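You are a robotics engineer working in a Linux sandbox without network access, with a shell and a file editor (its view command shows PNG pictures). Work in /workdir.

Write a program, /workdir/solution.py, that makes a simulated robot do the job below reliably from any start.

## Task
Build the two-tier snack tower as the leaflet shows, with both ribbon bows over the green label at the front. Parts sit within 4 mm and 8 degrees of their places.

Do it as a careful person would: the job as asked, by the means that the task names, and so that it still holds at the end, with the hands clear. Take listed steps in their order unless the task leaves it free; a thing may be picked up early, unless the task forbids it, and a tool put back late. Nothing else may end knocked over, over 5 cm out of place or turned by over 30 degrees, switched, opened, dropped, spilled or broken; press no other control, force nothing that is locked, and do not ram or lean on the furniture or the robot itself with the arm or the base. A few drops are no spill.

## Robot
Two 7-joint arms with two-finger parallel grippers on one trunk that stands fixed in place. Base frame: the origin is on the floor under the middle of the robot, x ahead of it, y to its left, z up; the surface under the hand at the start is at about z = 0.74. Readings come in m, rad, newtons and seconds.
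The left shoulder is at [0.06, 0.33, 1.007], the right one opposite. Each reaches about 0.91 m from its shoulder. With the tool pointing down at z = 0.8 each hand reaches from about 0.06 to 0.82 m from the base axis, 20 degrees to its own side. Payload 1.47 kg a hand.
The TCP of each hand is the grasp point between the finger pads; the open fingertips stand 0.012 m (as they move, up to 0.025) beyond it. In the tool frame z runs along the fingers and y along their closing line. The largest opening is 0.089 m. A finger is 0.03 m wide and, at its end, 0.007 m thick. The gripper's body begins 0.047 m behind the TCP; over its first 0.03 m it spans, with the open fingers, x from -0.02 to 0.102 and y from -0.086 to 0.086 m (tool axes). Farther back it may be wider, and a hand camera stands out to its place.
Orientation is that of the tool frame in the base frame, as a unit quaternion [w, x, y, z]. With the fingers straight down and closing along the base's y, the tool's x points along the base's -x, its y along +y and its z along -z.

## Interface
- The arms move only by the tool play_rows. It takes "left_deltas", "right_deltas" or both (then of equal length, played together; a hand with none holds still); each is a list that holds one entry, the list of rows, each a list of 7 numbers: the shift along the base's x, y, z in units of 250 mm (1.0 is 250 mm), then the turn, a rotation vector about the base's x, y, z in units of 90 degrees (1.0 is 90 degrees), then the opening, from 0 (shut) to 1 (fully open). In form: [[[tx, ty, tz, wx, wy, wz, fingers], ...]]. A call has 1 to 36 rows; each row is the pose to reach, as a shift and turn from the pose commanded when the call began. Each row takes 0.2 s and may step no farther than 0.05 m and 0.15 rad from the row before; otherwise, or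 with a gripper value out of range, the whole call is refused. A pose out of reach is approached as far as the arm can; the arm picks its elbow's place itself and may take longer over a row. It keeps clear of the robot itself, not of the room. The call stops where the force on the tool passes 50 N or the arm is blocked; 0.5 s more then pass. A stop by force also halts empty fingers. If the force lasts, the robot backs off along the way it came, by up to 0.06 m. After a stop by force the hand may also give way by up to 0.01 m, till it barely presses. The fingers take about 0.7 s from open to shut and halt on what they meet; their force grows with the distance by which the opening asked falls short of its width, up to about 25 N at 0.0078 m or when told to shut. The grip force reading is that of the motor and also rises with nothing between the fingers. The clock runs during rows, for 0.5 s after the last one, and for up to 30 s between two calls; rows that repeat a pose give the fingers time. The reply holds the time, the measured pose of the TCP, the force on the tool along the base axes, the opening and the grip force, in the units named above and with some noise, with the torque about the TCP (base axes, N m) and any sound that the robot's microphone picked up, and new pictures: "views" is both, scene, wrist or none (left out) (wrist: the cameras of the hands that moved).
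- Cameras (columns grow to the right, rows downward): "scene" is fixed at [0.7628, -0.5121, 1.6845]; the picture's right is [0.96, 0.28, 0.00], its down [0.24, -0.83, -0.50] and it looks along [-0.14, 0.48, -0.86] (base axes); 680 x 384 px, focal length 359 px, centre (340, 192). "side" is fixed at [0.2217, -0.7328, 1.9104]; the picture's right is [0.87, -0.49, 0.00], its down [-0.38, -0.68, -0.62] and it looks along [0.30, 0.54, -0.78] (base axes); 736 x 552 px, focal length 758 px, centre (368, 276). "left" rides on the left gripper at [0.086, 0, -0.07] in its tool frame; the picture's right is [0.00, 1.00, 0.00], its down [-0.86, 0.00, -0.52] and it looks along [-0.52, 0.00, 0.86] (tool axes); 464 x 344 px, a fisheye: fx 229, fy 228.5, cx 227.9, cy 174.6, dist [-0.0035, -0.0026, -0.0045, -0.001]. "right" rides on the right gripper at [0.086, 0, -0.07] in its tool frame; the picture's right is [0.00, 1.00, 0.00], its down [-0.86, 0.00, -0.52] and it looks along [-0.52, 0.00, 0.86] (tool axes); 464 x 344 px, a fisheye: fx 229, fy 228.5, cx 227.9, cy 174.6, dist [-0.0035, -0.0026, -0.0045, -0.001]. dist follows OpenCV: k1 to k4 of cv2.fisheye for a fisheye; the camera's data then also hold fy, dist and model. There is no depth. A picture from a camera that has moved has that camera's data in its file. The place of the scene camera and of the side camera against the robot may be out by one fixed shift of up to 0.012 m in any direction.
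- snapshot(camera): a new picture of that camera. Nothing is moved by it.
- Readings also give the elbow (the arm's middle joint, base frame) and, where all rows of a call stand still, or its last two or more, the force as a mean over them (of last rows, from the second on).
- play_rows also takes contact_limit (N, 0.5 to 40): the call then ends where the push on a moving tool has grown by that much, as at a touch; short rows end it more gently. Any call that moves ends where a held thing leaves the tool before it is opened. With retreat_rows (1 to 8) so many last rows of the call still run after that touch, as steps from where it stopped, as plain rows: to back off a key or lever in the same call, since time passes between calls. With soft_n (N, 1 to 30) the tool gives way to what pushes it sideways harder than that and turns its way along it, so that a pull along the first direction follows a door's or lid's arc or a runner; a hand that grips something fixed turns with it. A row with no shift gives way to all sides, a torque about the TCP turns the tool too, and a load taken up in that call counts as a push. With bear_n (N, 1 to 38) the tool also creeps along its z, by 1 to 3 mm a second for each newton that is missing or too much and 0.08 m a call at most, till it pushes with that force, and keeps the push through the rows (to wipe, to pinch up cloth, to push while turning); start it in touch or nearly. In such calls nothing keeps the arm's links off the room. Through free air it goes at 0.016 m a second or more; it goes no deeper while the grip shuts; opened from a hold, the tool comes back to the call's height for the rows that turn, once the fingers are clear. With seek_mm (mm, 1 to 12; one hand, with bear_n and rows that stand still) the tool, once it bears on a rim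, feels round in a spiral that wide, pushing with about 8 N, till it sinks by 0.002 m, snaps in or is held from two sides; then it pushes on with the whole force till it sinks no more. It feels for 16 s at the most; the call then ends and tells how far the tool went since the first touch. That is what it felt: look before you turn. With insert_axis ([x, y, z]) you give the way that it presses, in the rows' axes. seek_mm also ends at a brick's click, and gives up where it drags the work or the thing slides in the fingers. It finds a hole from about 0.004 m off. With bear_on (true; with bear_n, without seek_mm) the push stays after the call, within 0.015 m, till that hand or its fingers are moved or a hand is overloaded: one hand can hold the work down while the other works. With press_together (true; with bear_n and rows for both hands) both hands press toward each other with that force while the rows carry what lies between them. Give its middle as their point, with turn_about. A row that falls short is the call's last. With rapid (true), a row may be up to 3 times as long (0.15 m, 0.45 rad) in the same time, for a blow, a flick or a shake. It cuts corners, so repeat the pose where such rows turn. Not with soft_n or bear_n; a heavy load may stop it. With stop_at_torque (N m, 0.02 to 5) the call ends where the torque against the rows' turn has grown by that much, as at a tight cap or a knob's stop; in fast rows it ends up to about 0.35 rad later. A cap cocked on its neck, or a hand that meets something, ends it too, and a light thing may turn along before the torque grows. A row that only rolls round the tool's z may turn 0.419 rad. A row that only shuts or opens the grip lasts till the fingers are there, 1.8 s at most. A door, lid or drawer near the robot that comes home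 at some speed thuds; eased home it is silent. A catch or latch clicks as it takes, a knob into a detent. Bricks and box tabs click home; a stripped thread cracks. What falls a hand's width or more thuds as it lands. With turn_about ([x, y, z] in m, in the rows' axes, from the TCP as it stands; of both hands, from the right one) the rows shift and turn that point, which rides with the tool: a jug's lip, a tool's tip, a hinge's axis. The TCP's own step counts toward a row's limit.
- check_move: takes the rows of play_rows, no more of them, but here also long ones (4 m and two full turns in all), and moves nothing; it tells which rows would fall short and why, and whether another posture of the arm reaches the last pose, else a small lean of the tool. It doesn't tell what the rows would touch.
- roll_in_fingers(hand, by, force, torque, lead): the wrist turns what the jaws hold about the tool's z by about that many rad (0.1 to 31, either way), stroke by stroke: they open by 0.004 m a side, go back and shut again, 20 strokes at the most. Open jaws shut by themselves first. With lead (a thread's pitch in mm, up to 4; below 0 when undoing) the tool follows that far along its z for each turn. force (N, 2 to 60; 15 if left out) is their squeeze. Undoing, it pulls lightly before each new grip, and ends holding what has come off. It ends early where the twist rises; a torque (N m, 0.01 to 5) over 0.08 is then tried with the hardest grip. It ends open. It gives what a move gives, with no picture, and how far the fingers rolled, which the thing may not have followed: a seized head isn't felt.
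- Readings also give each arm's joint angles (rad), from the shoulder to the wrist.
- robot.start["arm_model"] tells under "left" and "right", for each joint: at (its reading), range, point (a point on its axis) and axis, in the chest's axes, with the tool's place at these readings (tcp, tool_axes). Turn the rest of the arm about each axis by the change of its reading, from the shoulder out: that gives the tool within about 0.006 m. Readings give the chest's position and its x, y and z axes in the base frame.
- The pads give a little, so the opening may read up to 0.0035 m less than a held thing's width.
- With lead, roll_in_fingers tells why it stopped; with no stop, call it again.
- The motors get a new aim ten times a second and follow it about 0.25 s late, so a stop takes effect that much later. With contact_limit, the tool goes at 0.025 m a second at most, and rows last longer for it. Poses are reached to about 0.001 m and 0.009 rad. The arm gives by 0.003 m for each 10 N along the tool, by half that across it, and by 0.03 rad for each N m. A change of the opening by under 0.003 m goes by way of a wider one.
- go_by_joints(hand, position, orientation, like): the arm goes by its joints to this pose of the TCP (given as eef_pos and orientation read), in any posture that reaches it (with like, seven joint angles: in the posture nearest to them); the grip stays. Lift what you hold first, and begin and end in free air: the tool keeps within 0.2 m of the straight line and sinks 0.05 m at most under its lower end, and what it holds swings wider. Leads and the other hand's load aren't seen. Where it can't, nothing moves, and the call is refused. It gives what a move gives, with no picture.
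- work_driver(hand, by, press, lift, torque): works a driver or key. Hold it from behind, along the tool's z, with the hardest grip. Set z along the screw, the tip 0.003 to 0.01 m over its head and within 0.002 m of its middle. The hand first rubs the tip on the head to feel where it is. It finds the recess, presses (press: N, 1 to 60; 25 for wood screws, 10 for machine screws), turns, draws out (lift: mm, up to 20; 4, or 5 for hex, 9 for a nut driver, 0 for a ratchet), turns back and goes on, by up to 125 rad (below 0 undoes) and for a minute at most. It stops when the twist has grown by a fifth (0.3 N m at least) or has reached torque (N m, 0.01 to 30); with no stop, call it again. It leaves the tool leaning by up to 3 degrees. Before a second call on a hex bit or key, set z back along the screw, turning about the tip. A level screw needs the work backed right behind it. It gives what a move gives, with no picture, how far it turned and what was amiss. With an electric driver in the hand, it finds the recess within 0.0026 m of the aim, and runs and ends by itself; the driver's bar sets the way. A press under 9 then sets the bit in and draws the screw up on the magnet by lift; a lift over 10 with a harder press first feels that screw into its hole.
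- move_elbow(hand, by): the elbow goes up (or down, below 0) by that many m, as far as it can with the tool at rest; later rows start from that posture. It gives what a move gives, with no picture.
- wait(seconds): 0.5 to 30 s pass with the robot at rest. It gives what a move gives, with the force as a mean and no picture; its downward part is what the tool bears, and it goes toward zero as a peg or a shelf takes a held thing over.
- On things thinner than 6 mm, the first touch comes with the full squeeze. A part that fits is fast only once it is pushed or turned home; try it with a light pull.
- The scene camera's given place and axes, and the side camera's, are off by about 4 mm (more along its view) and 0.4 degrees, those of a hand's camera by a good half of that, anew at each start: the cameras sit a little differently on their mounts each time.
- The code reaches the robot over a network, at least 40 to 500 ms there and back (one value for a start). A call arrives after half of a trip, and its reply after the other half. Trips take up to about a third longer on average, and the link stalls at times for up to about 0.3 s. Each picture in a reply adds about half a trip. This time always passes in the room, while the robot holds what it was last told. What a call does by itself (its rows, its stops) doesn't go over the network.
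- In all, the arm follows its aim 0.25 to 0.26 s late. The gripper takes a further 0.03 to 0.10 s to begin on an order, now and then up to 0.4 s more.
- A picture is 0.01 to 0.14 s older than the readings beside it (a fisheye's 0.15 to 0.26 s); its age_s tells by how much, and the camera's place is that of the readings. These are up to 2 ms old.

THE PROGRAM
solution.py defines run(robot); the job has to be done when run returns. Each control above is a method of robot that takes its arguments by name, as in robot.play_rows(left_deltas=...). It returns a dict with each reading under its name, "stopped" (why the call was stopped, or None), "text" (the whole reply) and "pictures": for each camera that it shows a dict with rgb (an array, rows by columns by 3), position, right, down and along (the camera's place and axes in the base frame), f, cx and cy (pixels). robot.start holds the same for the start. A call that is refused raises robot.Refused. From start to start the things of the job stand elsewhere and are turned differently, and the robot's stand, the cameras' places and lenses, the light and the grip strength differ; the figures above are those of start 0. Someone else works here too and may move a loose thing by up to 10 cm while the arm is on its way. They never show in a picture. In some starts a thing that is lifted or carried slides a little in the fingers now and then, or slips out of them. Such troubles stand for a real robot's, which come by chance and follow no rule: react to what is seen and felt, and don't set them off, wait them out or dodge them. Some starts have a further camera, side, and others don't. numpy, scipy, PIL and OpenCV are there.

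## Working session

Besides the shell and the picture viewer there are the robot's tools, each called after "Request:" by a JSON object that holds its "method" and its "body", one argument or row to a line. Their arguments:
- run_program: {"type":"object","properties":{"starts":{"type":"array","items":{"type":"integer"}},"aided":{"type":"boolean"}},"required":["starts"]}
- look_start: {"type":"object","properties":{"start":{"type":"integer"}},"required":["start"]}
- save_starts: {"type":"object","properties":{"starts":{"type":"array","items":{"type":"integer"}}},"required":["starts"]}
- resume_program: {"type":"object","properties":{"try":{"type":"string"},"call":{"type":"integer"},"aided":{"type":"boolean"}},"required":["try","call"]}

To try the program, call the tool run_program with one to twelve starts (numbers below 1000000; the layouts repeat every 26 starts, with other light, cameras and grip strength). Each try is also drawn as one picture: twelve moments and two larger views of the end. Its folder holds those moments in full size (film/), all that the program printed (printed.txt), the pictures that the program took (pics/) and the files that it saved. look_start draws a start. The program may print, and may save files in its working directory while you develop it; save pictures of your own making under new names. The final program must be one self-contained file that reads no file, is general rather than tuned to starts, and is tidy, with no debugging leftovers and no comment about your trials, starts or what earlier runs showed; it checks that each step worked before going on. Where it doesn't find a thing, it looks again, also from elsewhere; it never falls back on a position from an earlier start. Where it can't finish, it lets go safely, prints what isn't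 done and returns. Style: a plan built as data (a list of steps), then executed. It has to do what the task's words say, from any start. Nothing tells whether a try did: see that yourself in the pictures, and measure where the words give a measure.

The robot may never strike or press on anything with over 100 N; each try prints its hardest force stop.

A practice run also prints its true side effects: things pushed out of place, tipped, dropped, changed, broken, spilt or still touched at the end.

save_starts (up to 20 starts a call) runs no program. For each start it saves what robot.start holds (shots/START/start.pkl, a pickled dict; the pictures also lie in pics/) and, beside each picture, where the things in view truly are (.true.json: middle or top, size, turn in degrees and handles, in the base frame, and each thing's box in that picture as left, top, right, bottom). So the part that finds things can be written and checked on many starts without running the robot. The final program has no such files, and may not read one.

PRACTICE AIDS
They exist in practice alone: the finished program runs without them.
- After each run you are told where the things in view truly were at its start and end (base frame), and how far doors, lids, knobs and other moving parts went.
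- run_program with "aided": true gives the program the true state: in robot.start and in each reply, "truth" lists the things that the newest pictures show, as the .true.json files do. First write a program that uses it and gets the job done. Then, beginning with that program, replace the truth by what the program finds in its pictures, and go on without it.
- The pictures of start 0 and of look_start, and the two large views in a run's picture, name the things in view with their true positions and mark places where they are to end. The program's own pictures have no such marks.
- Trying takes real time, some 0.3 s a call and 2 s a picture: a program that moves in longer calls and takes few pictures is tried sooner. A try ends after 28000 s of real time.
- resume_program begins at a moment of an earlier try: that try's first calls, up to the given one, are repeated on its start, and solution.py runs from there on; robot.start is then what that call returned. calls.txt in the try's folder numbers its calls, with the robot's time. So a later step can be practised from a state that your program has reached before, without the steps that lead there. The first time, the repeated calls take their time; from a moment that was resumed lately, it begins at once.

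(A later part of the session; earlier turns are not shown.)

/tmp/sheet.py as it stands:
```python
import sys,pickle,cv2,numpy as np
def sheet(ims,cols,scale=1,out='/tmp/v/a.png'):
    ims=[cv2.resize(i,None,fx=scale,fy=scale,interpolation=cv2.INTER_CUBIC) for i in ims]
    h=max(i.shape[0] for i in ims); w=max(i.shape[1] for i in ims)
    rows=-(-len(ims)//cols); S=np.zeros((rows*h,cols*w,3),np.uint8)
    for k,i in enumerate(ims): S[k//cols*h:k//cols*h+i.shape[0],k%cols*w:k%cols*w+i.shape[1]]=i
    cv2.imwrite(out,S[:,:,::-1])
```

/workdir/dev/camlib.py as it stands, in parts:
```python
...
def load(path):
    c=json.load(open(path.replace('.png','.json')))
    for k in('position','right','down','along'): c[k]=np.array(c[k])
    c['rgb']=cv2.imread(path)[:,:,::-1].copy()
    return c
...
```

```bash
cd /workdir/dev; cat p5_shapes.py p6_fit.py env.py; ls /tmp/*.py /tmp/v
```

```text
# ---------------------------------------------------------------- the parts' shapes

TABLE, MAT_TOP = 0.740, 0.749
MAT_SIZE = np.array([0.296, 0.84])
BASE_TOP, BASE_POCKET_DEPTH, BASE_POCKET_RING = 0.032, 0.018, 0.066
TIER_TOP, TIER_POCKET_DEPTH, TIER_POCKET_RING, TIER_SOCKET_DEPTH, POST_TOP = 0.030, 0.016, 0.0365, 0.010, 0.100
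PIN_LENGTH, PIN_PROUD = 0.030, 0.002


def circle(radius, count=48, centre=(0, 0), span=(0, 360)):
    angles = np.radians(np.linspace(*span, count, endpoint=False))
    return radius * np.c_[np.cos(angles), np.sin(angles)] + centre


def oblong(x, y, frame=pose()):
    return apply(frame, np.array([(-x, -y, 0), (x, -y, 0), (x, y, 0), (-x, y, 0)]) / 2)[:, :2]


def level(points, height):
    return np.c_[points, np.full(len(points), height)]


def pieces(outline, pitch):
    """Middles and lengths (as vectors) of short pieces along a closed outline."""
    middles, vectors = [], []
    for a, b in zip(outline, np.roll(outline, -1, 0)):
        count = max(1, round(np.linalg.norm(b - a) / pitch))
        middles += [a + (b - a) * (k + 0.5) / count for k in range(count)]
        vectors += [(b - a) / count] * count
    return np.array(middles), np.array(vectors)


def rim(outline, height, side=1, walled=True):
    """Edge points as rows: place, direction, normals of the two faces, and whether they meet sharply."""
    middles, vectors = pieces(outline, max(0.004, np.ptp(outline, axis=0).max() / 30))
    along = unit(level(vectors, 0))
    face = np.tile(side * Z, (len(along), 1))
    return np.c_[level(middles, height), along, face, np.cross(along, Z) if walled else face, np.ones(len(along))]


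def uprights(outline, bottom, top):
    after = np.cross(unit(level(np.roll(outline, -1, 0) - outline, 0)), Z)
    before = np.roll(after, 1, 0)
    sharp = (after * before).sum(1) < 0.5
    count = max(1, round((top - bottom) / 0.005))
    return np.vstack([np.c_[level(outline, z), np.tile(Z, (len(outline), 1)), before, after, sharp]
                      for z in bottom + (np.arange(count) + 0.5) * (top - bottom) / count])


def prism_edges(outline, bottom, top):
    return np.vstack([rim(outline, top), rim(outline, bottom, -1), uprights(outline, bottom, top)])


def cap(outline, height, pitch, side=1, holes=()):
    """Patches of a level face as rows: place, and normal times area."""
    low, size = outline.min(0), np.ptp(outline, axis=0)
    counts = np.maximum(1, np.round(size / pitch)).astype(int)
    points = low + (np.indices(counts).reshape(2, -1).T + 0.5) * size / counts
    inside = [[cv2.pointPolygonTest(loop.astype(np.float32), point.tolist(), False) > 0 for point in points]
              for loop in (outline, *holes)]
    points = points[np.array(inside[0]) & ~np.any(inside[1:], 0)]
    return np.c_[level(points, height), np.tile(side * Z * np.prod(size / counts), (len(points), 1))]


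def wall(outline, bottom, top, pitch):
    middles, vectors = pieces(outline, pitch)
    count = max(1, round((top - bottom) / pitch))
    step = (top - bottom) / count
    return np.vstack([np.c_[level(middles, bottom + (k + 0.5) * step), np.cross(level(vectors, 0), Z) * step]
                      for k in range(count)])


def prism_patches(outline, bottom, top, pitch):
    return np.vstack([cap(outline, top, pitch), cap(outline, bottom, pitch, -1), wall(outline, bottom, top, pitch)])


def moved(frame, rows):
    """Edge or patch rows in another frame."""
    out = rows.copy()
    for k in range(0, rows.shape[1] - 2, 3):
        out[:, k:k + 3] = rows[:, k:k + 3] @ frame[:3, :3].T
    out[:, :3] += frame[:3, 3]
    return out


@dataclass(eq=False)
class Shape:
    """A kind of thing. Its frame has the origin in the middle of its foot, z up and its front toward -x."""
    name: str
    colours: tuple
    edges: np.ndarray
    patches: np.ndarray
    solids: list
    rests: list = field(default_factory=lambda: [pose()])
    size: tuple = None

    def __post_init__(self):
        self.middle = (self.edges[:, :3].min(0) + self.edges[:, :3].max(0)) / 2
        self.radius = np.linalg.norm(self.edges[:, :3] - self.middle, axis=1).max()


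def box_shape(name, colour, thick, wide, tall, may_lie=True):
    outline = oblong(thick, wide)
    lying = [shift(z=thick / 2) @ turn(Y, 90), shift(z=wide / 2) @ turn(X, 90)][:may_lie * (1 + (thick != wide))]
    return Shape(name, (colour,), prism_edges(outline, 0, tall), prism_patches(outline, 0, tall, wide / 4),
                 [solid(shift(z=tall / 2), (thick / 2, wide / 2, tall / 2))],
                 [pose()] + [rest @ shift(z=-tall / 2) for rest in lying], (thick, wide, tall))


def pocket(ring, degrees, height):
    """The frame of a pocket, so many degrees round from the front."""
    return turn(Z, degrees) @ shift(-ring, 0, height)


def base_shape():
    holes = [oblong(0.024, 0.040, pocket(BASE_POCKET_RING, a, 0)) for a in range(0, 360, 45)] + [oblong(0.042, 0.042)]
    white = circle(0.0895, 96)
    edges = [rim(hole, BASE_TOP, walled=False) for hole in holes] + [rim(white, BASE_TOP)]
    return Shape("base", (WHITE, YELLOW, PAPER), np.vstack(edges), cap(white, BASE_TOP, 0.009, holes=holes),
                 [drum(0.108, 0, 0.012), drum(0.0895, 0, BASE_TOP)])


def tier_shape():
    holes = [oblong(0.018, 0.034, pocket(TIER_POCKET_RING, a, 0)) for a in range(0, 360, 90)]
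    white, post = circle(0.059, 64), circle(0.013, 32)
    edges = [rim(hole, TIER_TOP, walled=False) for hole in holes] + [rim(white, TIER_TOP), rim(post, POST_TOP)]
    edges += [uprights(post, TIER_TOP + 0.01, POST_TOP), rim(circle(0.0035, 12), POST_TOP, walled=False)]
    return Shape("upper tier", (WHITE, YELLOW, PAPER), np.vstack(edges),
                 cap(white, TIER_TOP, 0.007, holes=holes + [post]),
                 [drum(0.049, 0, 0.010), drum(0.066, 0.010, 0.014), drum(0.059, 0.010, TIER_TOP),
                  drum(0.013, TIER_TOP, POST_TOP)])


def hoop_shape(name, radius):
    tall, thick = 0.026, 0.003
    outer, inner = circle(radius, 72), circle(radius - thick, 72)[::-1]
    knot = oblong(0.018, 0.014, shift(-radius - 0.009))
    edges = np.vstack([prism_edges(outer, 0, tall), prism_edges(inner, 0, tall), rim(knot, 0.024)])
    crown = np.c_[level(circle(radius - thick / 2, 36), tall), np.tile(Z * thick * radius * np.pi / 18, (36, 1))]
    patches = np.vstack([wall(outer[::2], 0, tall, 0.012), wall(inner[::2], 0, tall, 0.012), crown,
                         prism_patches(knot, 0.002, 0.024, 0.007)])
    band = [solid(pocket(radius - thick / 2, a, tall / 2), (thick / 2, radius * np.pi / 24, tall / 2))
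            for a in range(0, 360, 15)]
    bow = block((-radius - 0.017, -radius), (-0.029, 0.029), (0.002, 0.024))
    return Shape(name, (RED,), edges, patches, band + [bow], size=(2 * radius, 2 * radius, tall))


def topper_shape():
    centre, half = np.array([0, 0.0385]), 0.007
    hollow = centre + 0.0052 * np.array([math.cos(math.radians(119)), math.sin(math.radians(119))])
    crescent = np.vstack([circle(0.0255, 26, centre, (172, 426)), circle(0.0227, 24, hollow, (415, 183))])
    neck = oblong(2 * half, 0.013)
    pin = circle(0.00275, 16)
    upright = pose(axes=np.array([Y, Z, X]).T)
    edges = np.vstack([moved(upright, prism_edges(crescent, -half, half)), uprights(neck, 0, 0.012),
                       rim(neck, 0, -1), uprights(pin, 0.003 - PIN_LENGTH, -0.001)])
    patches = np.vstack([moved(upright, cap(crescent, side * half, 0.003, side)) for side in (1, -1)]
                        + [moved(upright, wall(crescent[::2], -half, half, 0.007)), wall(neck, 0, 0.013, 0.005)])
    solids = [solid(shift(z=centre[1]) @ upright, (0, 0, half), disc=0.0255),
              solid(shift(z=0.0065), (half, 0.0065, 0.0065)), drum(0.00275, -PIN_LENGTH, 0)]
    rests = [shift(z=0.036 + PIN_PROUD)] + [shift(z=half) @ turn(Y, a) @ shift(z=-0.03) for a in (90, -90)]
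    return Shape("crescent topper", (YELLOW,), edges, patches, solids, rests)


def leaflet_shape():
    slope = turn(Y, -62) @ shift(0.153)
    sheet = oblong(0.306, 0.42)
    return Shape("leaflet", (PAPER, WHITE, CARD, BROWN, YELLOW, GREEN, RED), moved(slope, rim(sheet, 0, walled=False)),
                 moved(slope, cap(sheet, 0, 0.025)),
                 [solid(slope @ shift(z=-0.002), (0.153, 0.21, 0.002)), block((0.02, 0.17), (-0.21, 0.21), (0, 0.004)),
                  block((0.135, 0.17), (-0.21, 0.21), (0, 0.25))])


MAT = Shape("mat", (BLUE,), rim(oblong(*MAT_SIZE), MAT_TOP - TABLE), cap(oblong(*MAT_SIZE), MAT_TOP - TABLE, 0.025), [])
LEAFLET, BASE, TIER, TOPPER = leaflet_shape(), base_shape(), tier_shape(), topper_shape()
LARGE_HOOP, SMALL_HOOP = hoop_shape("large hoop", 0.0855), hoop_shape("small hoop", 0.052)
COLUMN = box_shape("card column", CARD, 0.040, 0.040, 0.094)
GREEN_PACK = box_shape("green pack", GREEN, 0.022, 0.038, 0.092)
BROWN_PACK = box_shape("brown pack", BROWN, 0.022, 0.038, 0.092)
TOFFEE = box_shape("toffee bar", YELLOW, 0.016, 0.032, 0.070)
STAND = box_shape("topper's stand", CARD, 0.036, 0.056, 0.036, may_lie=False)


# ---------------------------------------------------------------- fitting shapes to pictures

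LEVEL_SPREAD = (0.005, 0.005, 0, 0, 0, 0.1)
FREE_SPREAD = (0.005, 0.005, 0.005, 0.1, 0.1, 0.1)
LINEAR = np.linspace(0, 1, 256) ** 2.5


def nudged(frame, middle, changes, axes=np.eye(3)):
    """The frame, shifted and turned about its middle by changes (n, 6) given along some axes."""
    changes, centre = np.atleast_2d(changes), apply(frame, middle)
    spins = Rotation.from_rotvec(changes[:, 3:] @ axes.T).as_matrix()
    out = np.tile(np.eye(4), (len(changes), 1, 1))
    out[:, :3, :3] = spins @ frame[:3, :3]
    out[:, :3, 3] = centre + changes[:, :3] @ axes.T + spins @ (frame[:3, 3] - centre)
    return out


def coverage(patches, frames, views, maps):
    """For each pose: the evidence summed over the patches' pixels, and the number of those that count."""
    frames = np.reshape(frames, (-1, 4, 4))
    score, area = np.zeros((2, len(frames)))
    points, normals = patches[:, :3].T.astype(np.float32), patches[:, 3:].T.astype(np.float32)
    offsets = (points * normals).sum(0)
    for view, weights in zip(views, maps):
        local = (inv(view.eye) @ frames).astype(np.float32)
        middles = local[:, :3, :3] @ points.mean(1) + local[:, :3, 3]
        reach = np.ptp(points, axis=1).max() / 2
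        chosen = np.nonzero(middles[:, 2] + reach > 0.6 * np.linalg.norm(middles, axis=1))[0]
        for part in np.array_split(chosen, len(chosen) // 400 + 1):
            if len(part):
                axes, places = local[part, :3, :3], local[part, :3, 3]
                x, y, z = np.moveaxis(axes @ points + places[..., None], 1, 0)
                facing = -(places[:, None] @ axes)[:, 0] @ normals - offsets
                square = x * x + y * y + z * z
                size = np.maximum(facing, 0) / (square * np.sqrt(square)) * view.focal[0] ** 2
                found = sample(weights, *view.pixels(x, y, z))
                score[part] += (size * found).sum(1)
                area[part] += (size * np.minimum(2 * np.abs(found), 1)).sum(1)
    return score, area


def guesses(shape, rest, views, maps, ground, count, rng):
    """Poses at rest that put a point of the shape on a pixel of its colour."""
    spots = [np.nonzero(weights > 0.6) for weights in maps]
    total = sum(len(rows) for rows, _ in spots)
    out = [np.zeros((0, 4, 4))]
    for view, (rows, columns) in zip(views, spots):
        picks = rng.integers(len(rows) or 1, size=count * len(rows) // max(total, 1))
        rays = view.rays(columns[picks], rows[picks])
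        frames = np.tile(np.eye(4), (len(picks), 1, 1))
        frames[:, :3, :3] = about(2, rng.uniform(-np.pi, np.pi, len(picks)))
        frames = frames @ rest
        patches = shape.patches[rng.integers(len(shape.patches), size=len(picks))]
        points = (frames[:, :3, :3] @ patches[:, :3, None])[..., 0] + frames[:, :3, 3]
        normals = (frames[:, :3, :3] @ patches[:, 3:, None])[..., 0]
        lengths = (MAT_TOP + points[:, 2] - view.eye[2, 3]) / np.minimum(rays[:, 2], -1e-3)
        frames[:, :2, 3] += (view.eye[:3, 3] + lengths[:, None] * rays - points)[:, :2]
        frames[:, 2, 3] += ground(frames[:, :3, :3] @ shape.middle + frames[:, :3, 3])
        out.append(frames[((normals * rays).sum(1) < 0) & (rays[:, 2] < -0.4)])
    return np.concatenate(out)


def climb(shape, frame, views, maps, spread, rng, rounds=7, count=90):
    """The pose near the given one that covers its colour best, and its score."""
    for scale in np.geomspace(1, 0.12, rounds):
        changes = rng.normal(size=(count, 6)) * spread * scale * (rng.random((count, 6)) < 0.7)
        changes[0] = 0
        scores = coverage(shape.patches, nudged(frame, shape.middle, changes), views, maps)[0]
        order = np.argsort(-scores)
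        frames = nudged(frame, shape.middle, [changes[order[0]], changes[order[:8]].mean(0)])
        scores = coverage(shape.patches, frames, views, maps)[0]
        frame = frames[scores.argmax()]
    return frame, scores.max()


def visible_edges(shape, frame, view, others):
    """The rows of the shape's edges that this view can show."""
    eye = view.eye[:3, 3]
    edges = moved(frame, shape.edges)
    sight = unit(eye - edges[:, :3])
    a, b = (sight * edges[:, 6:9]).sum(1), (sight * edges[:, 9:12]).sum(1)
    crease = (edges[:, 12] > 0) & (np.minimum(a, b) > 0.08)
    border = (np.maximum(a, b) > 0.05 * edges[:, 12]) & (np.minimum(a, b) <= 0)
    chosen = np.nonzero((crease | border) & (sight @ view.eye[:3, 2] < -0.3))[0]
    pixels = view.project(edges[chosen, :3])
    seen = sample(view.labels, *pixels.T, UNSEEN, cv2.INTER_NEAREST)[0] != UNSEEN if len(chosen) else []
    chosen = chosen[seen]
    own = shape.solids if shape in (BASE, TIER) else []
    points = edges[chosen, :3]
    blocked = hidden(points, eye, others, 0.0015) | hidden(points, eye, own and placed(frame, own), -0.001)
    return shape.edges[chosen[~blocked]]


def find_edges(view, pixels, normals, reach):
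    """How far along each normal the picture has its edge, in pixels, and how strong that is."""
    steps = np.arange(-reach - 1.5, reach + 1.6, 0.5)
    lines = pixels[:, None] + steps[:, None] * normals[:, None]
    sideways = normals[:, None, ::-1] * [1, -1]
    light = sum(LINEAR[sample(view.image, *np.moveaxis(lines + k * sideways, -1, 0))] for k in (-1.2, 0, 1.2)) / 3
    light = ndimage.gaussian_filter1d(light, 1.0, axis=1, mode="nearest")
    scale = 102 / (light.mean(1, keepdims=True) + 0.002) ** 0.6
    slopes = np.linalg.norm((light[:, 3:-1] - light[:, 1:-3]) * scale, axis=-1)
    middle, before, after = slopes[:, 1:-1], slopes[:, :-2], slopes[:, 2:]
    steps = steps[3:-3]
    appeal = np.sqrt(middle) * np.exp(-0.8 * (steps / reach) ** 2) * ((middle >= before) & (middle >= after))
    best = np.arange(len(pixels)), appeal.argmax(1)
    middle, before, after = middle[best], before[best], after[best]
    offsets = steps[best[1]] + 0.25 * (after - before) / np.maximum(2 * middle - before - after, 1e-6)
    return np.where(appeal[best] > 0, offsets, 0), np.where(appeal[best] > 0, middle, 0)


@dataclass
class Fit:
    frame: np.ndarray
    support: float
    count: int


def fit(shape, frame, views, spread=LEVEL_SPREAD, others=(), axes=np.eye(3), reach=5, mount_spread=(0,) * 6):
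    """Lay the shape's edges on the pictures' edges. With a mount spread, the camera is set right too."""
    spread = np.array([*spread, *mount_spread], float)
    free, change = np.nonzero(spread)[0], np.zeros(12)
    support = count = 0
    for span in (reach, reach, (reach + 2) / 2, 2.5, 2, 2):
        trials = change + np.vstack([np.zeros(12), 1e-4 * np.eye(12)[free]])
        frames = nudged(frame, shape.middle, trials[:, :6], axes)
        mounts = np.array([twist(trial[6:]) for trial in trials])
        if span >= 2.5:
            shown = [visible_edges(shape, frames[0], view, others) for view in views]
        slopes, misses, strengths = [], [], []
        for view, edges in zip(views, shown):
            if len(edges):
                local = inv(view.eye @ mounts) @ frames
                points = edges[:, :3] @ local[:, :3, :3].swapaxes(1, 2) + local[:, None, :3, 3]
                pixels = np.stack(view.pixels(*np.moveaxis(points, -1, 0)), -1)
                ahead = np.stack(view.pixels(*(points[0] + 0.001 * edges[:, 3:6] @ local[0, :3, :3].T).T), -1)
                normals = unit(ahead - pixels[0])[:, ::-1] * [1, -1]
                miss, strength = find_edges(view, pixels[0], normals, round(2 * span) / 2)
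                slopes.append(((pixels[1:] - pixels[0]) * normals).sum(-1).T / 1e-4)
                misses.append(miss)
                strengths.append(strength)
        if not misses:
            break
        slopes, misses, strengths = np.vstack(slopes), np.concatenate(misses), np.concatenate(strengths)
        step, trust = np.zeros(len(free)), np.clip(strengths / 12, 0, 1) ** 2
        for width in (span, span / 2, span / 4):
            weights = trust / (1 + ((misses - slopes @ step) / width) ** 2) ** 2
            step = np.linalg.solve((slopes.T * weights) @ slopes + np.diag(spread[free] ** -2),
                                   slopes.T @ (weights * misses) - change[free] / spread[free] ** 2)
        change[free] += step
        support = np.mean((np.abs(misses - slopes @ step) < 0.8) & (strengths > 4))
        count = len(misses)
    if change[6:].any():
        views[0].camera.mount = views[0].camera.mount @ twist(change[6:])
    return Fit(nudged(frame, shape.middle, change[:6], axes)[0], float(support), count)


import glob,pickle,sys,os,json
_src=''.join(open(f).read() for f in sorted(glob.glob('/workdir/dev/p[0-9]*_*.py')))
open('/tmp/_all.py','w').write(_src)
exec(compile(_src,'/tmp/_all.py','exec'))
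np.set_printoptions(precision=4,suppress=True,linewidth=160)
sys.path.insert(0,'/tmp')
def start_of(s): return pickle.load(open(f'/workdir/shots/{s}/start.pkl','rb'))
def truth_of(s):
    out={}
    for f in sorted(glob.glob(f'/workdir/shots/{s%26}/pics/*.true.json')):
        for t in json.load(open(f))['things']: out[(t['name'],*np.round(t['centre'],2))]=t
    return list(out.values())
SETS={4:'007_start4',22:'007_start22',3:'008_start3',5:'008_start5',9:'008_start9',13:'008_start13',14:'008_start14',16:'008_start16',23:'008_start23'}
def raw_views(s): return pickle.load(open(f'/workdir/runs/{SETS[s]}/views.pkl','rb'))
def room_of(s):
    h=[t for t in truth_of(s) if 'hoop' in t['name']][0]['centre']
    return np.array([round(h[0]/.05-11.6)*.05+.62,round((h[1]+.04)/.05)*.05+.29,0])
def P(p): return {k:(np.array(v) if k in('position','right','down','along') else v) for k,v in p.items()}
from sheet import sheet
def tool_of(st,h): return pose(st[f'{h}_eef_pos'],Rotation.from_quat(np.roll(st[f'{h}_orientation'],-1)).as_matrix())
def views_of(s):
    cams={'left':Camera(),'right':Camera()}; out=[]
    for tag,h,p,st in raw_views(s):
        v=View(p,cams[h],placed(tool_of(st,h),HOUSING[:2]+fingers(st[f'{h}_gripper_width']))); v.tag,v.side=tag,h; out.append(v)
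    return out
def draw(v,items,k=3,crop=None,others=()):
    im=cv2.resize(v.image,None,fx=k,fy=k,interpolation=cv2.INTER_CUBIC); P_=[]
    for sh,f in items:
        e=visible_edges(sh,f,v,others)
        if not len(e): continue
        p=(v.project(apply(f,e[:,:3]))+.5)*k-.5; P_.append(p)
        for q in p: cv2.circle(im,tuple((q*4).round().astype(int).tolist()),4,(255,0,255),-1,cv2.LINE_AA,2)
    if crop and P_:
        c=(np.vstack(P_).min(0)+np.vstack(P_).max(0))/2; im=cv2.getRectSubPix(im,(crop,crop),(float(c[0]),float(c[1])))
    return im
def resid(shape,F,v,others=(),reach=2.5):
    e=visible_edges(shape,F,v,others)
    if not len(e): return e,np.zeros(0),np.zeros(0),np.zeros(0)
    w=moved(F,e); p=v.project(w[:,:3]); n=unit(v.project(w[:,:3]+.001*w[:,3:6])-p)[:,::-1]*[1,-1]
    out=np.where((np.abs(e[:,5])>.9)[:,None],unit(w[:,6:9]+w[:,9:12]),np.cross(w[:,3:6],F[:3,2])); g=((v.project(w[:,:3]+.001*out)-p)*n).sum(1)
    m,s=find_edges(v,p,n,reach); return e,m*np.sign(g),np.abs(g),s
def calibrate(s,V):
    b=[t for t in truth_of(s) if 'base' in t['name']][0]
    F=shift(*b['centre'][:2],MAT_TOP)@turn(Z,b['yaw']+90); out={}
    for h in('left','right'):
        vs=[v for v in V if v.side==h]
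        f=fit(BASE,F,vs,reach=7,mount_spread=[.003]*3+[.005]*3); out[h]=fit(BASE,f.frame,vs,reach=3,mount_spread=[.003]*3+[.005]*3).frame
    return out
/tmp/_all.py
/tmp/col.py
/tmp/col2.py
/tmp/collect.py
/tmp/exp1.py
/tmp/exp2.py
/tmp/sheet.py
/tmp/sum.py
/tmp/t.py
/tmp/t1.py
/tmp/t2.py
/tmp/v.py

/tmp/v:
a.png
b.png
```

```bash
cd /workdir; ls -la runs/*/ | grep -v '^total' | head -150; ls shots/0 shots/0/pics; cat /tmp/sheet.py; cat /tmp/collect.py; nproc; free -m
```

```text
runs/003_start19/:
drwxr-xr-x  3 agent agent 4096 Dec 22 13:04 .
drwxr-xr-x 24 agent agent 4096 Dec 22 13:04 ..
drwxr-xr-x  2 agent agent 4096 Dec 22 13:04 pics

runs/004_start0/:
drwxr-xr-x  2 agent agent    4096 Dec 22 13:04 .
drwxr-xr-x 24 agent agent    4096 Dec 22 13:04 ..
-rw-r--r--  1 agent agent  479469 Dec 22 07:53 base0.pkl
-rw-r--r--  1 agent agent  479469 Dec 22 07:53 base1.pkl
-rw-r--r--  1 agent agent  479469 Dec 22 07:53 base2.pkl
-rw-r--r--  1 agent agent     630 Jan  1  1970 calls.txt
-rw-r--r--  1 agent agent 1334688 Jan  1  1970 film.png
-rw-r--r--  1 agent agent  479469 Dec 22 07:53 hoop0.pkl
-rw-r--r--  1 agent agent  479469 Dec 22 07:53 hoop1.pkl
-rw-r--r--  1 agent agent  479469 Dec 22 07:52 leaf0.pkl
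-rw-r--r--  1 agent agent  479469 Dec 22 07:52 leaf1.pkl
-rw-r--r--  1 agent agent  479469 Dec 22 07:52 leaf2.pkl
-rw-r--r--  1 agent agent  479469 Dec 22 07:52 leaf3.pkl
-rw-r--r--  1 agent agent  479469 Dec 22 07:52 leaf4.pkl
-rw-r--r--  1 agent agent  479469 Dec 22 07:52 leaf5.pkl
-rw-r--r--  1 agent agent  479469 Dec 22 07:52 leaf6.pkl
-rw-r--r--  1 agent agent    2240 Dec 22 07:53 printed.txt
-rw-r--r--  1 agent agent    2531 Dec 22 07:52 solution.py
-rw-r--r--  1 agent agent  479469 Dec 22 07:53 tier0.pkl
-rw-r--r--  1 agent agent  479469 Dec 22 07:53 top0.pkl

runs/005_start1/:
drwxr-xr-x  2 agent agent    4096 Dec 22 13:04 .
drwxr-xr-x 24 agent agent    4096 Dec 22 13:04 ..
-rw-r--r--  1 agent agent    1069 Jan  1  1970 calls.txt
-rw-r--r--  1 agent agent 1520107 Jan  1  1970 film.png
-rw-r--r--  1 agent agent  481311 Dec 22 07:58 g0.pkl
-rw-r--r--  1 agent agent  481486 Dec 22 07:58 g1.pkl
-rw-r--r--  1 agent agent  481486 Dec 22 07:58 g2.pkl
-rw-r--r--  1 agent agent  481486 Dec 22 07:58 g3.pkl
-rw-r--r--  1 agent agent  481486 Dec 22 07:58 g4.pkl
-rw-r--r--  1 agent agent  481489 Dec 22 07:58 g5.pkl
-rw-r--r--  1 agent agent  481490 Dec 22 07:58 g6.pkl
-rw-r--r--  1 agent agent  481493 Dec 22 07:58 g7.pkl
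-rw-r--r--  1 agent agent   90923 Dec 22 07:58 log.pkl
-rw-r--r--  1 agent agent  481486 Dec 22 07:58 own1.pkl
-rw-r--r--  1 agent agent  481486 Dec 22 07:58 own2.pkl
-rw-r--r--  1 agent agent  481486 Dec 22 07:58 own3.pkl
-rw-r--r--  1 agent agent  481486 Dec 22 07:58 own4.pkl
-rw-r--r--  1 agent agent  481489 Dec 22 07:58 own5.pkl
-rw-r--r--  1 agent agent  481490 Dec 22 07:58 own6.pkl
-rw-r--r--  1 agent agent  481493 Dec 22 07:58 own7.pkl
-rw-r--r--  1 agent agent    7643 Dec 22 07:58 printed.txt
-rw-r--r--  1 agent agent    3807 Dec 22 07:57 solution.py

runs/006_start0/:
drwxr-xr-x  2 agent agent    4096 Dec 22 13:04 .
drwxr-xr-x 24 agent agent    4096 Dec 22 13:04 ..
-rw-r--r--  1 agent agent     790 Jan  1  1970 calls.txt
-rw-r--r--  1 agent agent 1435341 Jan  1  1970 film.png
-rw-r--r--  1 agent agent  483599 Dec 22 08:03 hoopA.pkl
-rw-r--r--  1 agent agent  483908 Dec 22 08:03 hoopB.pkl
-rw-r--r--  1 agent agent  483432 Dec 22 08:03 hoopC.pkl
-rw-r--r--  1 agent agent  483276 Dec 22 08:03 hoopD.pkl
-rw-r--r--  1 agent agent  483305 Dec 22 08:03 hoopE.pkl
-rw-r--r--  1 agent agent  131246 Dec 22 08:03 log.pkl
-rw-r--r--  1 agent agent    4766 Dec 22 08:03 printed.txt
-rw-r--r--  1 agent agent    5259 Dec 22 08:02 solution.py
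-rw-r--r--  1 agent agent  483599 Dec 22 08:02 tierhand.pkl
-rw-r--r--  1 agent agent  483306 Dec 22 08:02 tierhand2.pkl
-rw-r--r--  1 agent agent  483306 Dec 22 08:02 under.pkl
-rw-r--r--  1 agent agent  483441 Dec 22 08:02 under2.pkl

runs/006_start19/:
drwxr-xr-x  2 agent agent    4096 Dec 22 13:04 .
drwxr-xr-x 24 agent agent    4096 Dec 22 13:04 ..
-rw-r--r--  1 agent agent     289 Jan  1  1970 calls.txt
-rw-r--r--  1 agent agent 1285990 Jan  1  1970 film.png
-rw-r--r--  1 agent agent   61762 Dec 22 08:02 log.pkl
-rw-r--r--  1 agent agent    2266 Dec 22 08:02 printed.txt
-rw-r--r--  1 agent agent    5259 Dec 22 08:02 solution.py
-rw-r--r--  1 agent agent  483430 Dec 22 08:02 turned.pkl

runs/006_start24/:
drwxr-xr-x  2 agent agent   4096 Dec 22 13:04 .
drwxr-xr-x 24 agent agent   4096 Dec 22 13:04 ..
-rw-r--r--  1 agent agent     42 Jan  1  1970 calls.txt
-rw-r--r--  1 agent agent 998251 Jan  1  1970 film.png
-rw-r--r--  1 agent agent   7907 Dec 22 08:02 log.pkl
-rw-r--r--  1 agent agent   1420 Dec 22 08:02 printed.txt
-rw-r--r--  1 agent agent   5259 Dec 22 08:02 solution.py

runs/007_start22/:
drwxr-xr-x  2 agent agent    4096 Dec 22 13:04 .
drwxr-xr-x 24 agent agent    4096 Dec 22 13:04 ..
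-rw-r--r--  1 agent agent     796 Jan  1  1970 calls.txt
-rw-r--r--  1 agent agent 1298807 Jan  1  1970 film.png
-rw-r--r--  1 agent agent       0 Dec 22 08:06 printed.txt
-rw-r--r--  1 agent agent   18884 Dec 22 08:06 solution.py
-rw-r--r--  1 agent agent 7722469 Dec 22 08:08 views.pkl

runs/007_start4/:
drwxr-xr-x  2 agent agent    4096 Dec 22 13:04 .
drwxr-xr-x 24 agent agent    4096 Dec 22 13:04 ..
-rw-r--r--  1 agent agent     797 Jan  1  1970 calls.txt
-rw-r--r--  1 agent agent 1383930 Jan  1  1970 film.png
-rw-r--r--  1 agent agent       0 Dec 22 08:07 printed.txt
-rw-r--r--  1 agent agent   18884 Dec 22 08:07 solution.py
-rw-r--r--  1 agent agent 7722469 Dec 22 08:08 views.pkl

runs/008_start0/:
drwxr-xr-x  2 agent agent    4096 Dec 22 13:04 .
drwxr-xr-x 24 agent agent    4096 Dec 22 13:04 ..
-rw-r--r--  1 agent agent     522 Jan  1  1970 calls.txt
-rw-r--r--  1 agent agent  479631 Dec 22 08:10 colA.pkl
-rw-r--r--  1 agent agent  479631 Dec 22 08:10 colB.pkl
-rw-r--r--  1 agent agent  479631 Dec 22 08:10 colC.pkl
-rw-r--r--  1 agent agent 1243797 Jan  1  1970 film.png
-rw-r--r--  1 agent agent  479631 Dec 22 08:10 knotA.pkl
-rw-r--r--  1 agent agent  479631 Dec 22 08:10 knotB.pkl
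-rw-r--r--  1 agent agent    1240 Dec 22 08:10 printed.txt
-rw-r--r--  1 agent agent   21990 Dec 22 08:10 solution.py

runs/008_start13/:
drwxr-xr-x  2 agent agent    4096 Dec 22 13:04 .
drwxr-xr-x 24 agent agent    4096 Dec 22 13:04 ..
-rw-r--r--  1 agent agent     798 Jan  1  1970 calls.txt
-rw-r--r--  1 agent agent 1329160 Jan  1  1970 film.png
-rw-r--r--  1 agent agent       0 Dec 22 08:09 printed.txt
-rw-r--r--  1 agent agent   21990 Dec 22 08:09 solution.py
-rw-r--r--  1 agent agent 7722469 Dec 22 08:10 views.pkl

runs/008_start14/:
drwxr-xr-x  2 agent agent    4096 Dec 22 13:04 .
drwxr-xr-x 24 agent agent    4096 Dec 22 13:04 ..
-rw-r--r--  1 agent agent     798 Jan  1  1970 calls.txt
-rw-r--r--  1 agent agent 1385030 Jan  1  1970 film.png
-rw-r--r--  1 agent agent       0 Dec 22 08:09 printed.txt
-rw-r--r--  1 agent agent   21990 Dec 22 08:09 solution.py
-rw-r--r--  1 agent agent 7722469 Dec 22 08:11 views.pkl

runs/008_start16/:
drwxr-xr-x  2 agent agent    4096 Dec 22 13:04 .
drwxr-xr-x 24 agent agent    4096 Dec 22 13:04 ..
-rw-r--r--  1 agent agent     798 Jan  1  1970 calls.txt
-rw-r--r--  1 agent agent 1365316 Jan  1  1970 film.png
-rw-r--r--  1 agent agent       0 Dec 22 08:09 printed.txt
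-rw-r--r--  1 agent agent   21990 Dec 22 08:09 solution.py
-rw-r--r--  1 agent agent 7722469 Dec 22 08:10 views.pkl

runs/008_start23/:
drwxr-xr-x  2 agent agent    4096 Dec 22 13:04 .
drwxr-xr-x 24 agent agent    4096 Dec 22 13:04 ..
-rw-r--r--  1 agent agent     798 Jan  1  1970 calls.txt
shots/0:
pics
start.pkl

shots/0/pics:
000_left.json
000_left.png
000_left.true.json
000_right.json
000_right.png
000_right.true.json
000_scene.json
000_scene.png
000_scene.true.json
000_side.json
000_side.png
000_side.true.json
import sys,pickle,cv2,numpy as np
def sheet(ims,cols,scale=1,out='/tmp/v/a.png'):
    ims=[cv2.resize(i,None,fx=scale,fy=scale,interpolation=cv2.INTER_CUBIC) for i in ims]
    h=max(i.shape[0] for i in ims); w=max(i.shape[1] for i in ims)
    rows=-(-len(ims)//cols); S=np.zeros((rows*h,cols*w,3),np.uint8)
    for k,i in enumerate(ims): S[k//cols*h:k//cols*h+i.shape[0],k%cols*w:k%cols*w+i.shape[1]]=i
    cv2.imwrite(out,S[:,:,::-1])
import pickle
class View:
    def __init__(s,p,h): s.p=p
def run(robot):
    link=Link(robot); H={s:Hand(link,s) for s in('left','right')}
    T={t['name']:t for t in robot.start['truth']}
    hoop=np.array(T['large ribbon hoop']['centre']); base=np.array(T['tower base']['centre'])
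    o=shift(round(hoop[0]/.05-11.6)*.05+.62,round((hoop[1]+.04)/.05)*.05+.29,0)
    room=placed(o,[block((-.4,.4),(-1,.7),(.6,.87)),block((.36,.6),(-1,1),(.6,2)),block((-1,.6),(.67,1),(0,2)),block((.24,.4),(-.21,.21),(.7,1.02))])
    def obst(h): return np.vstack([room,H['left' if h=='right' else 'right'].solids()[0]])
    out=[]
    def shot(h,cam,yaw,tilt,tag):
        for dt in(0,10,-10,20):
            t=pose(cam)@turn(Z,yaw)@turn(Y,-tilt-dt)@POINTING_DOWN@pose(-LENS[:3,3])
            try: H[h].travel(t,obst(h)); break
            except Trouble as e: print(tag,dt,e)
        else: return
        out.append((tag,h,H[h].look().p,{k:v for k,v in link.state.items() if k not in('pictures','text')}))
    H['left'].travel(H['left'].home,obst('left'))
    if abs(base[0]-.564)<.002 and abs(base[1]-.008)<.002: return test(link,H,T,obst)
    for c,y,t in(((-.17,-.12),0,35),((-.13,-.36),20,35),((.10,-.34),0,35),((.06,-.14),30,30)):
        shot('right',apply(o,[*c,1.06]),y,t,'survey')
    def calib(h):
        b=np.degrees(np.arctan2(*(base-H[h].arm.shoulder)[1::-1]))
        for y in(-100,0,100):
            shot(h,base*[1,1,0]+apply(turn(Z,b+y),[.05 if y else .02,0,1.0]),b+y,10 if y else 25,'calib')
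    calib('right')
    H['right'].travel(H['right'].home,obst('right'))
    calib('left')
    for c,y,t in(((.08,.06),-30,30),((.14,.27),0,35),((.09,.47),0,30),((-.02,.27),0,25),((-.12,.44),0,35),((-.17,.16),0,35)):
        shot('left',apply(o,[*c,1.06]),y,t,'survey')
    pickle.dump(out,open('views.pkl','wb'))

def test(link,H,T,obst):
    np.set_printoptions(precision=4,suppress=True)
    r,l=H['right'],H['left']; base=np.array(T['tower base']['centre'])
    def rep(t): print(t,r.tool[:3,3],r.width,r.read('force'),link.state['stopped'] and link.state['stopped'][:50],[x for x in link.state['text'].split('\n') if 'sound' in x or 'heard' in x])
    def snap(h,n): pickle.dump((h.look().p,r.tool),open(n+'.pkl','wb'))
    ob=lambda h: obst(h)[1:]
    up=lambda t,d: shift(z=d)@t
    def show(n,dz,yaws,base_t=pose((.42,-.1,1.05))@POINTING_DOWN):
        r.travel(base_t,ob('right'))
        for k,(yaw,cz) in enumerate(yaws):
            r.travel(base_t@turn(Z,yaw),ob('right'))
            t=pose((.42,.07,1.05-dz+cz))@turn(Z,-90)@turn(Y,-121+(25 if cz>.03 else -15 if cz<-.03 else 0))@POINTING_DOWN@pose(-LENS[:3,3])
            t=shift(y=.04)@t
            l.travel(t,ob('left')[:3]); snap(l,f'{n}{k}')
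        l.travel(l.home,ob('left')[:3])
    # column
    c=T['card column']; g=pose(c['centre'])@turn(Z,c['yaw'])@shift(z=.042)@POINTING_DOWN
    r.travel(up(g,.07),ob('right')); r.glide(opening=.058); snap(r,'colA'); r.glide(g,step=.015,rest=2); r.glide(opening=0); rep('col'); r.glide(up(g,.08)); snap(r,'colB')
    p=pose((base[0],base[1],.781+.089))@POINTING_DOWN
    r.travel(up(p,.04),ob('right')); r.glide(up(p,.004),step=.01,rest=2); r.glide(); rep('over'); snap(r,'colC'); r.glide(up(p,-.04),touch=4); rep('in'); r.glide(opening=.055); r.glide(up(p,.06))
    # knot
    h=np.array(T['large ribbon hoop']['centre'])+[.0095,0,0]
    g=pose((h[0]-.103,h[1],.749+.003+.024))@POINTING_DOWN
    r.travel(up(g,.06),ob('right')); r.glide(opening=.024); r.glide(up(g,.03),rest=2); r.glide(g,touch=3); rep('knot'); snap(r,'knotA'); r.glide(opening=0); rep('knot shut'); g=r.aim; r.glide(up(g,.08)); snap(r,'knotB')
    show('hoop',.02,[(0,0),(60,0.)])
    r.travel(up(g,.08),ob('right')); r.glide(up(g,.015),rest=2); r.glide(up(g,-.004),touch=3); rep('hoop down'); r.glide(opening=.024); r.glide(up(g,.08))
    # tier
    t=np.array(T['upper tier']['centre']); g=pose((t[0],t[1],.841))@POINTING_DOWN
    r.travel(up(g,.06),ob('right')); r.glide(opening=.045); r.glide(g,step=.015,rest=2); r.glide(opening=0); rep('tier'); r.glide(up(g,.1))
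    show('tier',.08,[(0,0),(0,-.05)])
    p=pose((base[0],base[1],.855+.092))@POINTING_DOWN
    r.travel(up(p,.03),ob('right')); r.glide(up(p,.004),step=.01,rest=2); r.glide(); snap(r,'tierC'); r.glide(up(p,-.04),touch=4); rep('tier on'); r.glide(opening=.045); r.glide(up(p,.05)); snap(r,'tierD')
    # topper
    g=pose((.724,-.3545,.816))@turn(Z,-90)@POINTING_DOWN
    r.travel(up(g,.08),ob('right')); r.glide(opening=.035); snap(r,'topA'); r.glide(g,touch=3); rep('top'); r.glide(opening=0); rep('top shut'); snap(r,'topB'); r.glide(up(r.aim,.1)); snap(r,'topC')
    show('top',.02,[(0,0),(80,0)])
    print([ (t['name'],t['centre'],t['yaw'],t['tilt'],t['foot_top_z']) for t in link.robot.snapshot(camera='side')['truth'] if t['name'][:3] in('car','upp','lar','sma','cre','tow')])
2
               total        used        free      shared  buff/cache   available
Mem:            3984         202        3881          13          46        3781
Swap:              0           0           0
```

View /workdir/start0/pics/000_side.png

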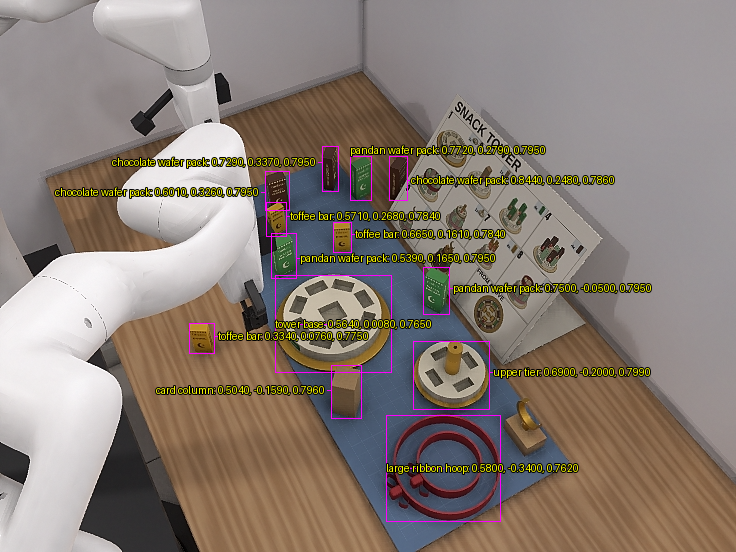

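View /workdir/start0/pics/000_scene.png

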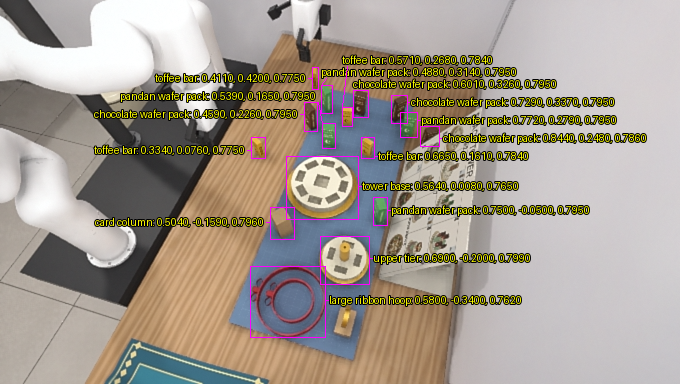

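```bash
cd /workdir; mkdir -p dev/tools; cp /tmp/sheet.py /tmp/collect.py /tmp/exp1.py /tmp/exp2.py /tmp/sum.py dev/tools/; find runs -name '*.pkl' | sed 's/runs\///' | tr '\n' ' '; cat /tmp/exp2.py; cat /tmp/sum.py; python3 - <<'E'
import json
print(json.dumps(json.load(open('/workdir/shots/4/pics/000_side.true.json')),indent=None)[:1800])
E
```

```text
010_start25/over0.pkl 010_start25/held1.pkl 008_start16/views.pkl 011_start25/held3.pkl 011_start25/over0.pkl 011_start25/held2.pkl 011_start25/over2.pkl 011_start25/over1.pkl 011_start25/held1.pkl 011_start25/held4.pkl 005_start1/own6.pkl 005_start1/g3.pkl 005_start1/own1.pkl 005_start1/g1.pkl 005_start1/g2.pkl 005_start1/own3.pkl 005_start1/g7.pkl 005_start1/own2.pkl 005_start1/own5.pkl 005_start1/own4.pkl 005_start1/g6.pkl 005_start1/log.pkl 005_start1/own7.pkl 005_start1/g5.pkl 005_start1/g4.pkl 005_start1/g0.pkl 007_start22/views.pkl 010_start7/topside3.pkl 010_start7/tierside.pkl 010_start7/topside2.pkl 010_start7/topside.pkl 010_start7/topC.pkl 006_start19/turned.pkl 006_start19/log.pkl 008_start23/views.pkl 008_start0/knotB.pkl 008_start0/knotA.pkl 008_start0/colA.pkl 008_start0/colB.pkl 008_start0/colC.pkl 008_start13/views.pkl 006_start24/log.pkl 008_start3/views.pkl 008_start5/views.pkl 009_start7/topB.pkl 009_start7/topside2.pkl 009_start7/topC.pkl 009_start7/tierC.pkl 009_start7/topA.pkl 009_start7/tierD.pkl 009_start7/tierB.pkl 006_start0/hoopE.pkl 006_start0/hoopC.pkl 006_start0/hoopB.pkl 006_start0/hoopA.pkl 006_start0/tierhand.pkl 006_start0/under.pkl 006_start0/under2.pkl 006_start0/tierhand2.pkl 006_start0/log.pkl 006_start0/hoopD.pkl 009_start0/after.pkl 009_start0/knotB.pkl 009_start0/knotA.pkl 009_start0/loop.pkl 007_start4/views.pkl 010_start0/bowE.pkl 010_start0/bowD.pkl 010_start0/bowB.pkl 010_start0/bowA.pkl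 010_start0/bowC.pkl 010_start0/bowF.pkl 010_start0/bowside.pkl 004_start0/leaf6.pkl 004_start0/tier0.pkl 004_start0/leaf2.pkl 004_start0/hoop1.pkl 004_start0/base1.pkl 004_start0/leaf1.pkl 004_start0/leaf4.pkl 004_start0/leaf5.pkl 004_start0/leaf0.pkl 004_start0/base2.pkl 004_start0/leaf3.pkl 004_start0/hoop0.pkl 004_start0/base0.pkl 004_start0/top0.pkl 008_start14/views.pkl 008_start9/views.pkl 
import pickle
class View:
    def __init__(s,p,h): s.p=p
def run(robot):
    np.set_printoptions(precision=4,suppress=True)
    link=Link(robot); H={s:Hand(link,s) for s in('left','right')}
    T={t['name']:t for t in robot.start['truth']}
    r,l=H['right'],H['left']; base=np.array(T['tower base']['centre'])
    h=np.array(T['large ribbon hoop']['centre'])+[.0095,0,0]
    floor=[block((0,1),(-1,1),(.5,.87))]
    def ob(h): return np.vstack([floor,H['left' if h=='right' else 'right'].solids()[0]])
    def rep(t,r=r): print(t,link.state['clock'],r.tool[:3,3],r.width,r.read('force'),link.state['stopped'] and link.state['stopped'][:250],[x for x in link.state['text'].split('\n') if 'sound' in x or 'heard' in x])
    def snap(h,n): pickle.dump((h.look().p,r.tool),open(n+'.pkl','wb'))
    up=lambda t,d: shift(z=d)@t
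    l.travel(l.home,ob('left'))
    def side(n,dz=.06,y=.13,x=.48):
        t=pose((x,y,r.tool[2,3]-dz))@turn(Z,-90)@turn(Y,-110)@POINTING_DOWN
        try: l.travel(t,floor); snap(l,n)
        except Trouble as e: print(e)
    if abs(base[0]-.564)<.002 and abs(base[1]-.008)<.002:
        g=pose((h[0]-.101,h[1],.749+.007))@turn(Y,-15)@shift(z=.021)@POINTING_DOWN
        r.travel(up(g,.07),ob('right')); r.glide(opening=.074); snap(r,'bowA'); r.glide(up(g,.03),rest=2); r.glide(g,touch=3); rep('bow'); snap(r,'bowB'); r.glide(opening=0); rep('shut'); snap(r,'bowC'); r.glide(up(g,.08)); rep('lifted'); snap(r,'bowD')
        r.travel(pose((.42,-.05,1.08))@turn(Y,-15)@POINTING_DOWN,ob('right')); snap(r,'bowE'); side('bowside',.07); l.travel(l.home,floor)
        r.travel(up(g,.07),ob('right')); snap(r,'bowF'); r.glide(up(g,.008)); r.glide(up(g,-.004),touch=3); rep('down'); r.glide(opening=.074); r.glide(up(g,.08))
        return
    if abs(base[1]+.01)<.002:
        g=pose((h[0]+.1365,h[1]-.0145,.816))@turn(Z,-90)@POINTING_DOWN
        r.travel(up(g,.08),ob('right')); r.glide(opening=.035);  r.glide(g,touch=3); r.glide(opening=0); rep('top shut'); r.glide(up(r.aim,.1)); snap(r,'topC')
        r.travel(pose((.48,.02,1.08))@POINTING_DOWN,floor); side('topside',.07)
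        r.glide(r.aim@turn(Z,60)); snap(l,'topside2'); r.glide(r.aim@turn(Z,-105)); snap(l,'topside3'); l.travel(l.home,floor)
        r.travel(up(g,.08),ob('right')); r.glide(up(g,.035),rest=2); r.glide(up(g,-.004),touch=3); rep('topdown'); r.glide(opening=.035); r.glide(up(g,.08))
        t=np.array(T['upper tier']['centre']); g=pose((t[0],t[1],.841))@POINTING_DOWN
        r.travel(up(g,.06),ob('right')); r.glide(opening=.045); r.glide(g,step=.015,rest=2); r.glide(opening=0); rep('tier'); r.glide(up(g,.13))
        r.travel(pose((.48,-.03,1.1))@POINTING_DOWN,floor); side('tierside',.15);  side('tierside2',.19); l.travel(l.home,floor)
        r.travel(up(g,.08),ob('right')); r.glide(up(g,.005),rest=2); r.glide(up(g,-.004),touch=3); r.glide(opening=.045); r.glide(up(g,.08))
        return
    r.travel(r.home,ob('right'))
    def pick(name,across,w,ht):
        c=min((t for t in robot.start['truth'] if t['name'][-4:]==name[-4:] and abs(t['size'][2]-ht)<.002 and t['centre'][0]<.7 and (name,*t['centre']) not in used),key=lambda t:np.linalg.norm(np.array(t['centre'])-base)); used.append((name,*c['centre']))
        print(c)
        g=pose(c['centre'])@turn(Z,wrap(c['yaw']+across,180))@shift(z=ht/2+.004)@POINTING_DOWN
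        l.travel(up(g,.07),ob('left')); l.glide(opening=w+.014); l.glide(g,step=.015,rest=2); l.glide(opening=0); rep('held',l); l.glide(up(g,.11)); snap(l,'held%d'%len(used))
    used=[]
    for k,(a,off) in enumerate(((90,(0,0)),(135,(.002,.002)),(45,(-.0015,0)))):
        pick('pandan wafer pack',0,.022,.092)
        p=pose((base[0],base[1],.781))@turn(Z,a-90)@shift(off[0],.066+off[1],.096)@POINTING_DOWN
        l.travel(up(p,.04),ob('left')); l.glide(up(p,.004),step=.01,rest=2); l.glide(); snap(l,f'over{k}'); l.glide(up(p,-.04),touch=4); rep('in',l)
        if l.tool[2,3]>p[2,3]-.01:
            l.glide(bear_n=8,seek_mm=4); rep('seek',l); print(link.state['text']); print(l.tool[:3,3]-p[:3,3])
        l.glide(opening=.034); l.glide(up(p,.05))
    pick('toffee bar',0,.016,.07)
    t=np.array(T['upper tier']['centre']); p=pose((t[0],t[1]+.0365,.777+.074))@POINTING_DOWN
    l.travel(up(p,.09),ob('left')); l.glide(up(p,.006),step=.01,rest=2); l.glide(); snap(l,'overT'); l.glide(up(p,-.04),touch=4); rep('in',l); l.glide(opening=.025); l.glide(up(p,.09))
import json,glob,pickle
for s in range(26):
    th={}
    for f in glob.glob(f'shots/{s}/pics/*.true.json'):
        for t in json.load(open(f))['things']:
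            th[(t['name'],tuple(t['centre']))]=t
    st=pickle.load(open(f'shots/{s}/start.pkl','rb'))
    print('---',s,list(st['pictures']),st['left_eef_pos'],st['right_eef_pos'],st['chest position'],st['left_orientation'], st['pictures']['scene']['position'])
    print('   ',' | '.join(f"{t['name'][:5]} {t['centre'][0]:.2f},{t['centre'][1]:.2f},{t['foot_top_z'][0]:.3f} y{t['yaw']:.0f}"+(f" TILT{t['tilt']} top{t['foot_top_z'][1]}" if t['tilt'] else '') for k,t in sorted(th.items()) if t['name'][:3] in('tow','upp','lar','car') or t['tilt']))
    P=[t['centre'] for t in th.values() if t['name'][:3] in('pan','cho','tof')]
    import numpy as np
    P=np.array(P); d=np.linalg.norm(P[:,None,:2]-P[None,:,:2],axis=2)+np.eye(len(P))
    print('    range',P.min(0),P.max(0),'mind',d.min().round(3))
{"time_s": 0.0, "things": [{"name": "tower base", "centre": [0.595, 0.04, 0.765], "size": [0.216, 0.216, 0.032], "yaw": -90.0, "tilt": 0, "foot_top_z": [0.749, 0.781], "box": [362, 242, 476, 353]}, {"name": "pandan wafer pack", "centre": [0.382, 0.316, 0.751], "size": [0.038, 0.022, 0.092], "yaw": -91.0, "tilt": 90, "foot_top_z": [0.74, 0.762], "box": [270, 392, 286, 445]}, {"name": "chocolate wafer pack", "centre": [0.69, 0.593, 0.759], "size": [0.038, 0.022, 0.092], "yaw": -180.0, "tilt": 90, "foot_top_z": [0.74, 0.778], "box": [99, 252, 155, 270]}, {"name": "pandan wafer pack", "centre": [0.688, 0.509, 0.77], "size": [0.038, 0.022, 0.092], "yaw": 179.0, "tilt": 63, "foot_top_z": [0.739, 0.801], "box": [143, 244, 196, 271]}, {"name": "chocolate wafer pack", "centre": [0.909, 0.337, 0.786], "size": [0.038, 0.022, 0.092], "yaw": 112.0, "tilt": 0, "foot_top_z": [0.74, 0.832], "box": [244, 125, 273, 163]}, {"name": "pandan wafer pack", "centre": [0.853, 0.318, 0.786], "size": [0.038, 0.022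, 0.092], "yaw": -148.0, "tilt": 0, "foot_top_z": [0.74, 0.832], "box": [255, 150, 282, 190]}, {"name": "chocolate wafer pack", "centre": [0.647, 0.193, 0.795], "size": [0.038, 0.022, 0.092], "yaw": -179.0, "tilt": 0, "foot_top_z": [0.749, 0.841], "box": [329, 250, 344, 284]}, {"name": "pandan wafer pack", "centre": [0.594, 0.541, 0.786], "size": [0.038, 0.022, 0.092], "yaw": 6.0, "tilt": 0, "foot_top_z": [0.74, 0.832], "box": [132, 289, 163, 321]}, {"name": "chocolate wafer pack", "centre": [0.509, 0.212, 0.795], "size": [0.038, 0.022, 0.092], "yaw": 136.0, "tilt": 0, "foot_top_z": [0.749, 0.841], "box": [315, 325, 341, 349]}, {"name": "toffee bar", "centre": [0.617, 0.476, 0.775], "size": [0.032, 0.016, 0.07], "yaw": 180.0, "tilt": 0, "foot_top_z": [0.74, 0.81], "box": [175, 280, 195, 
```

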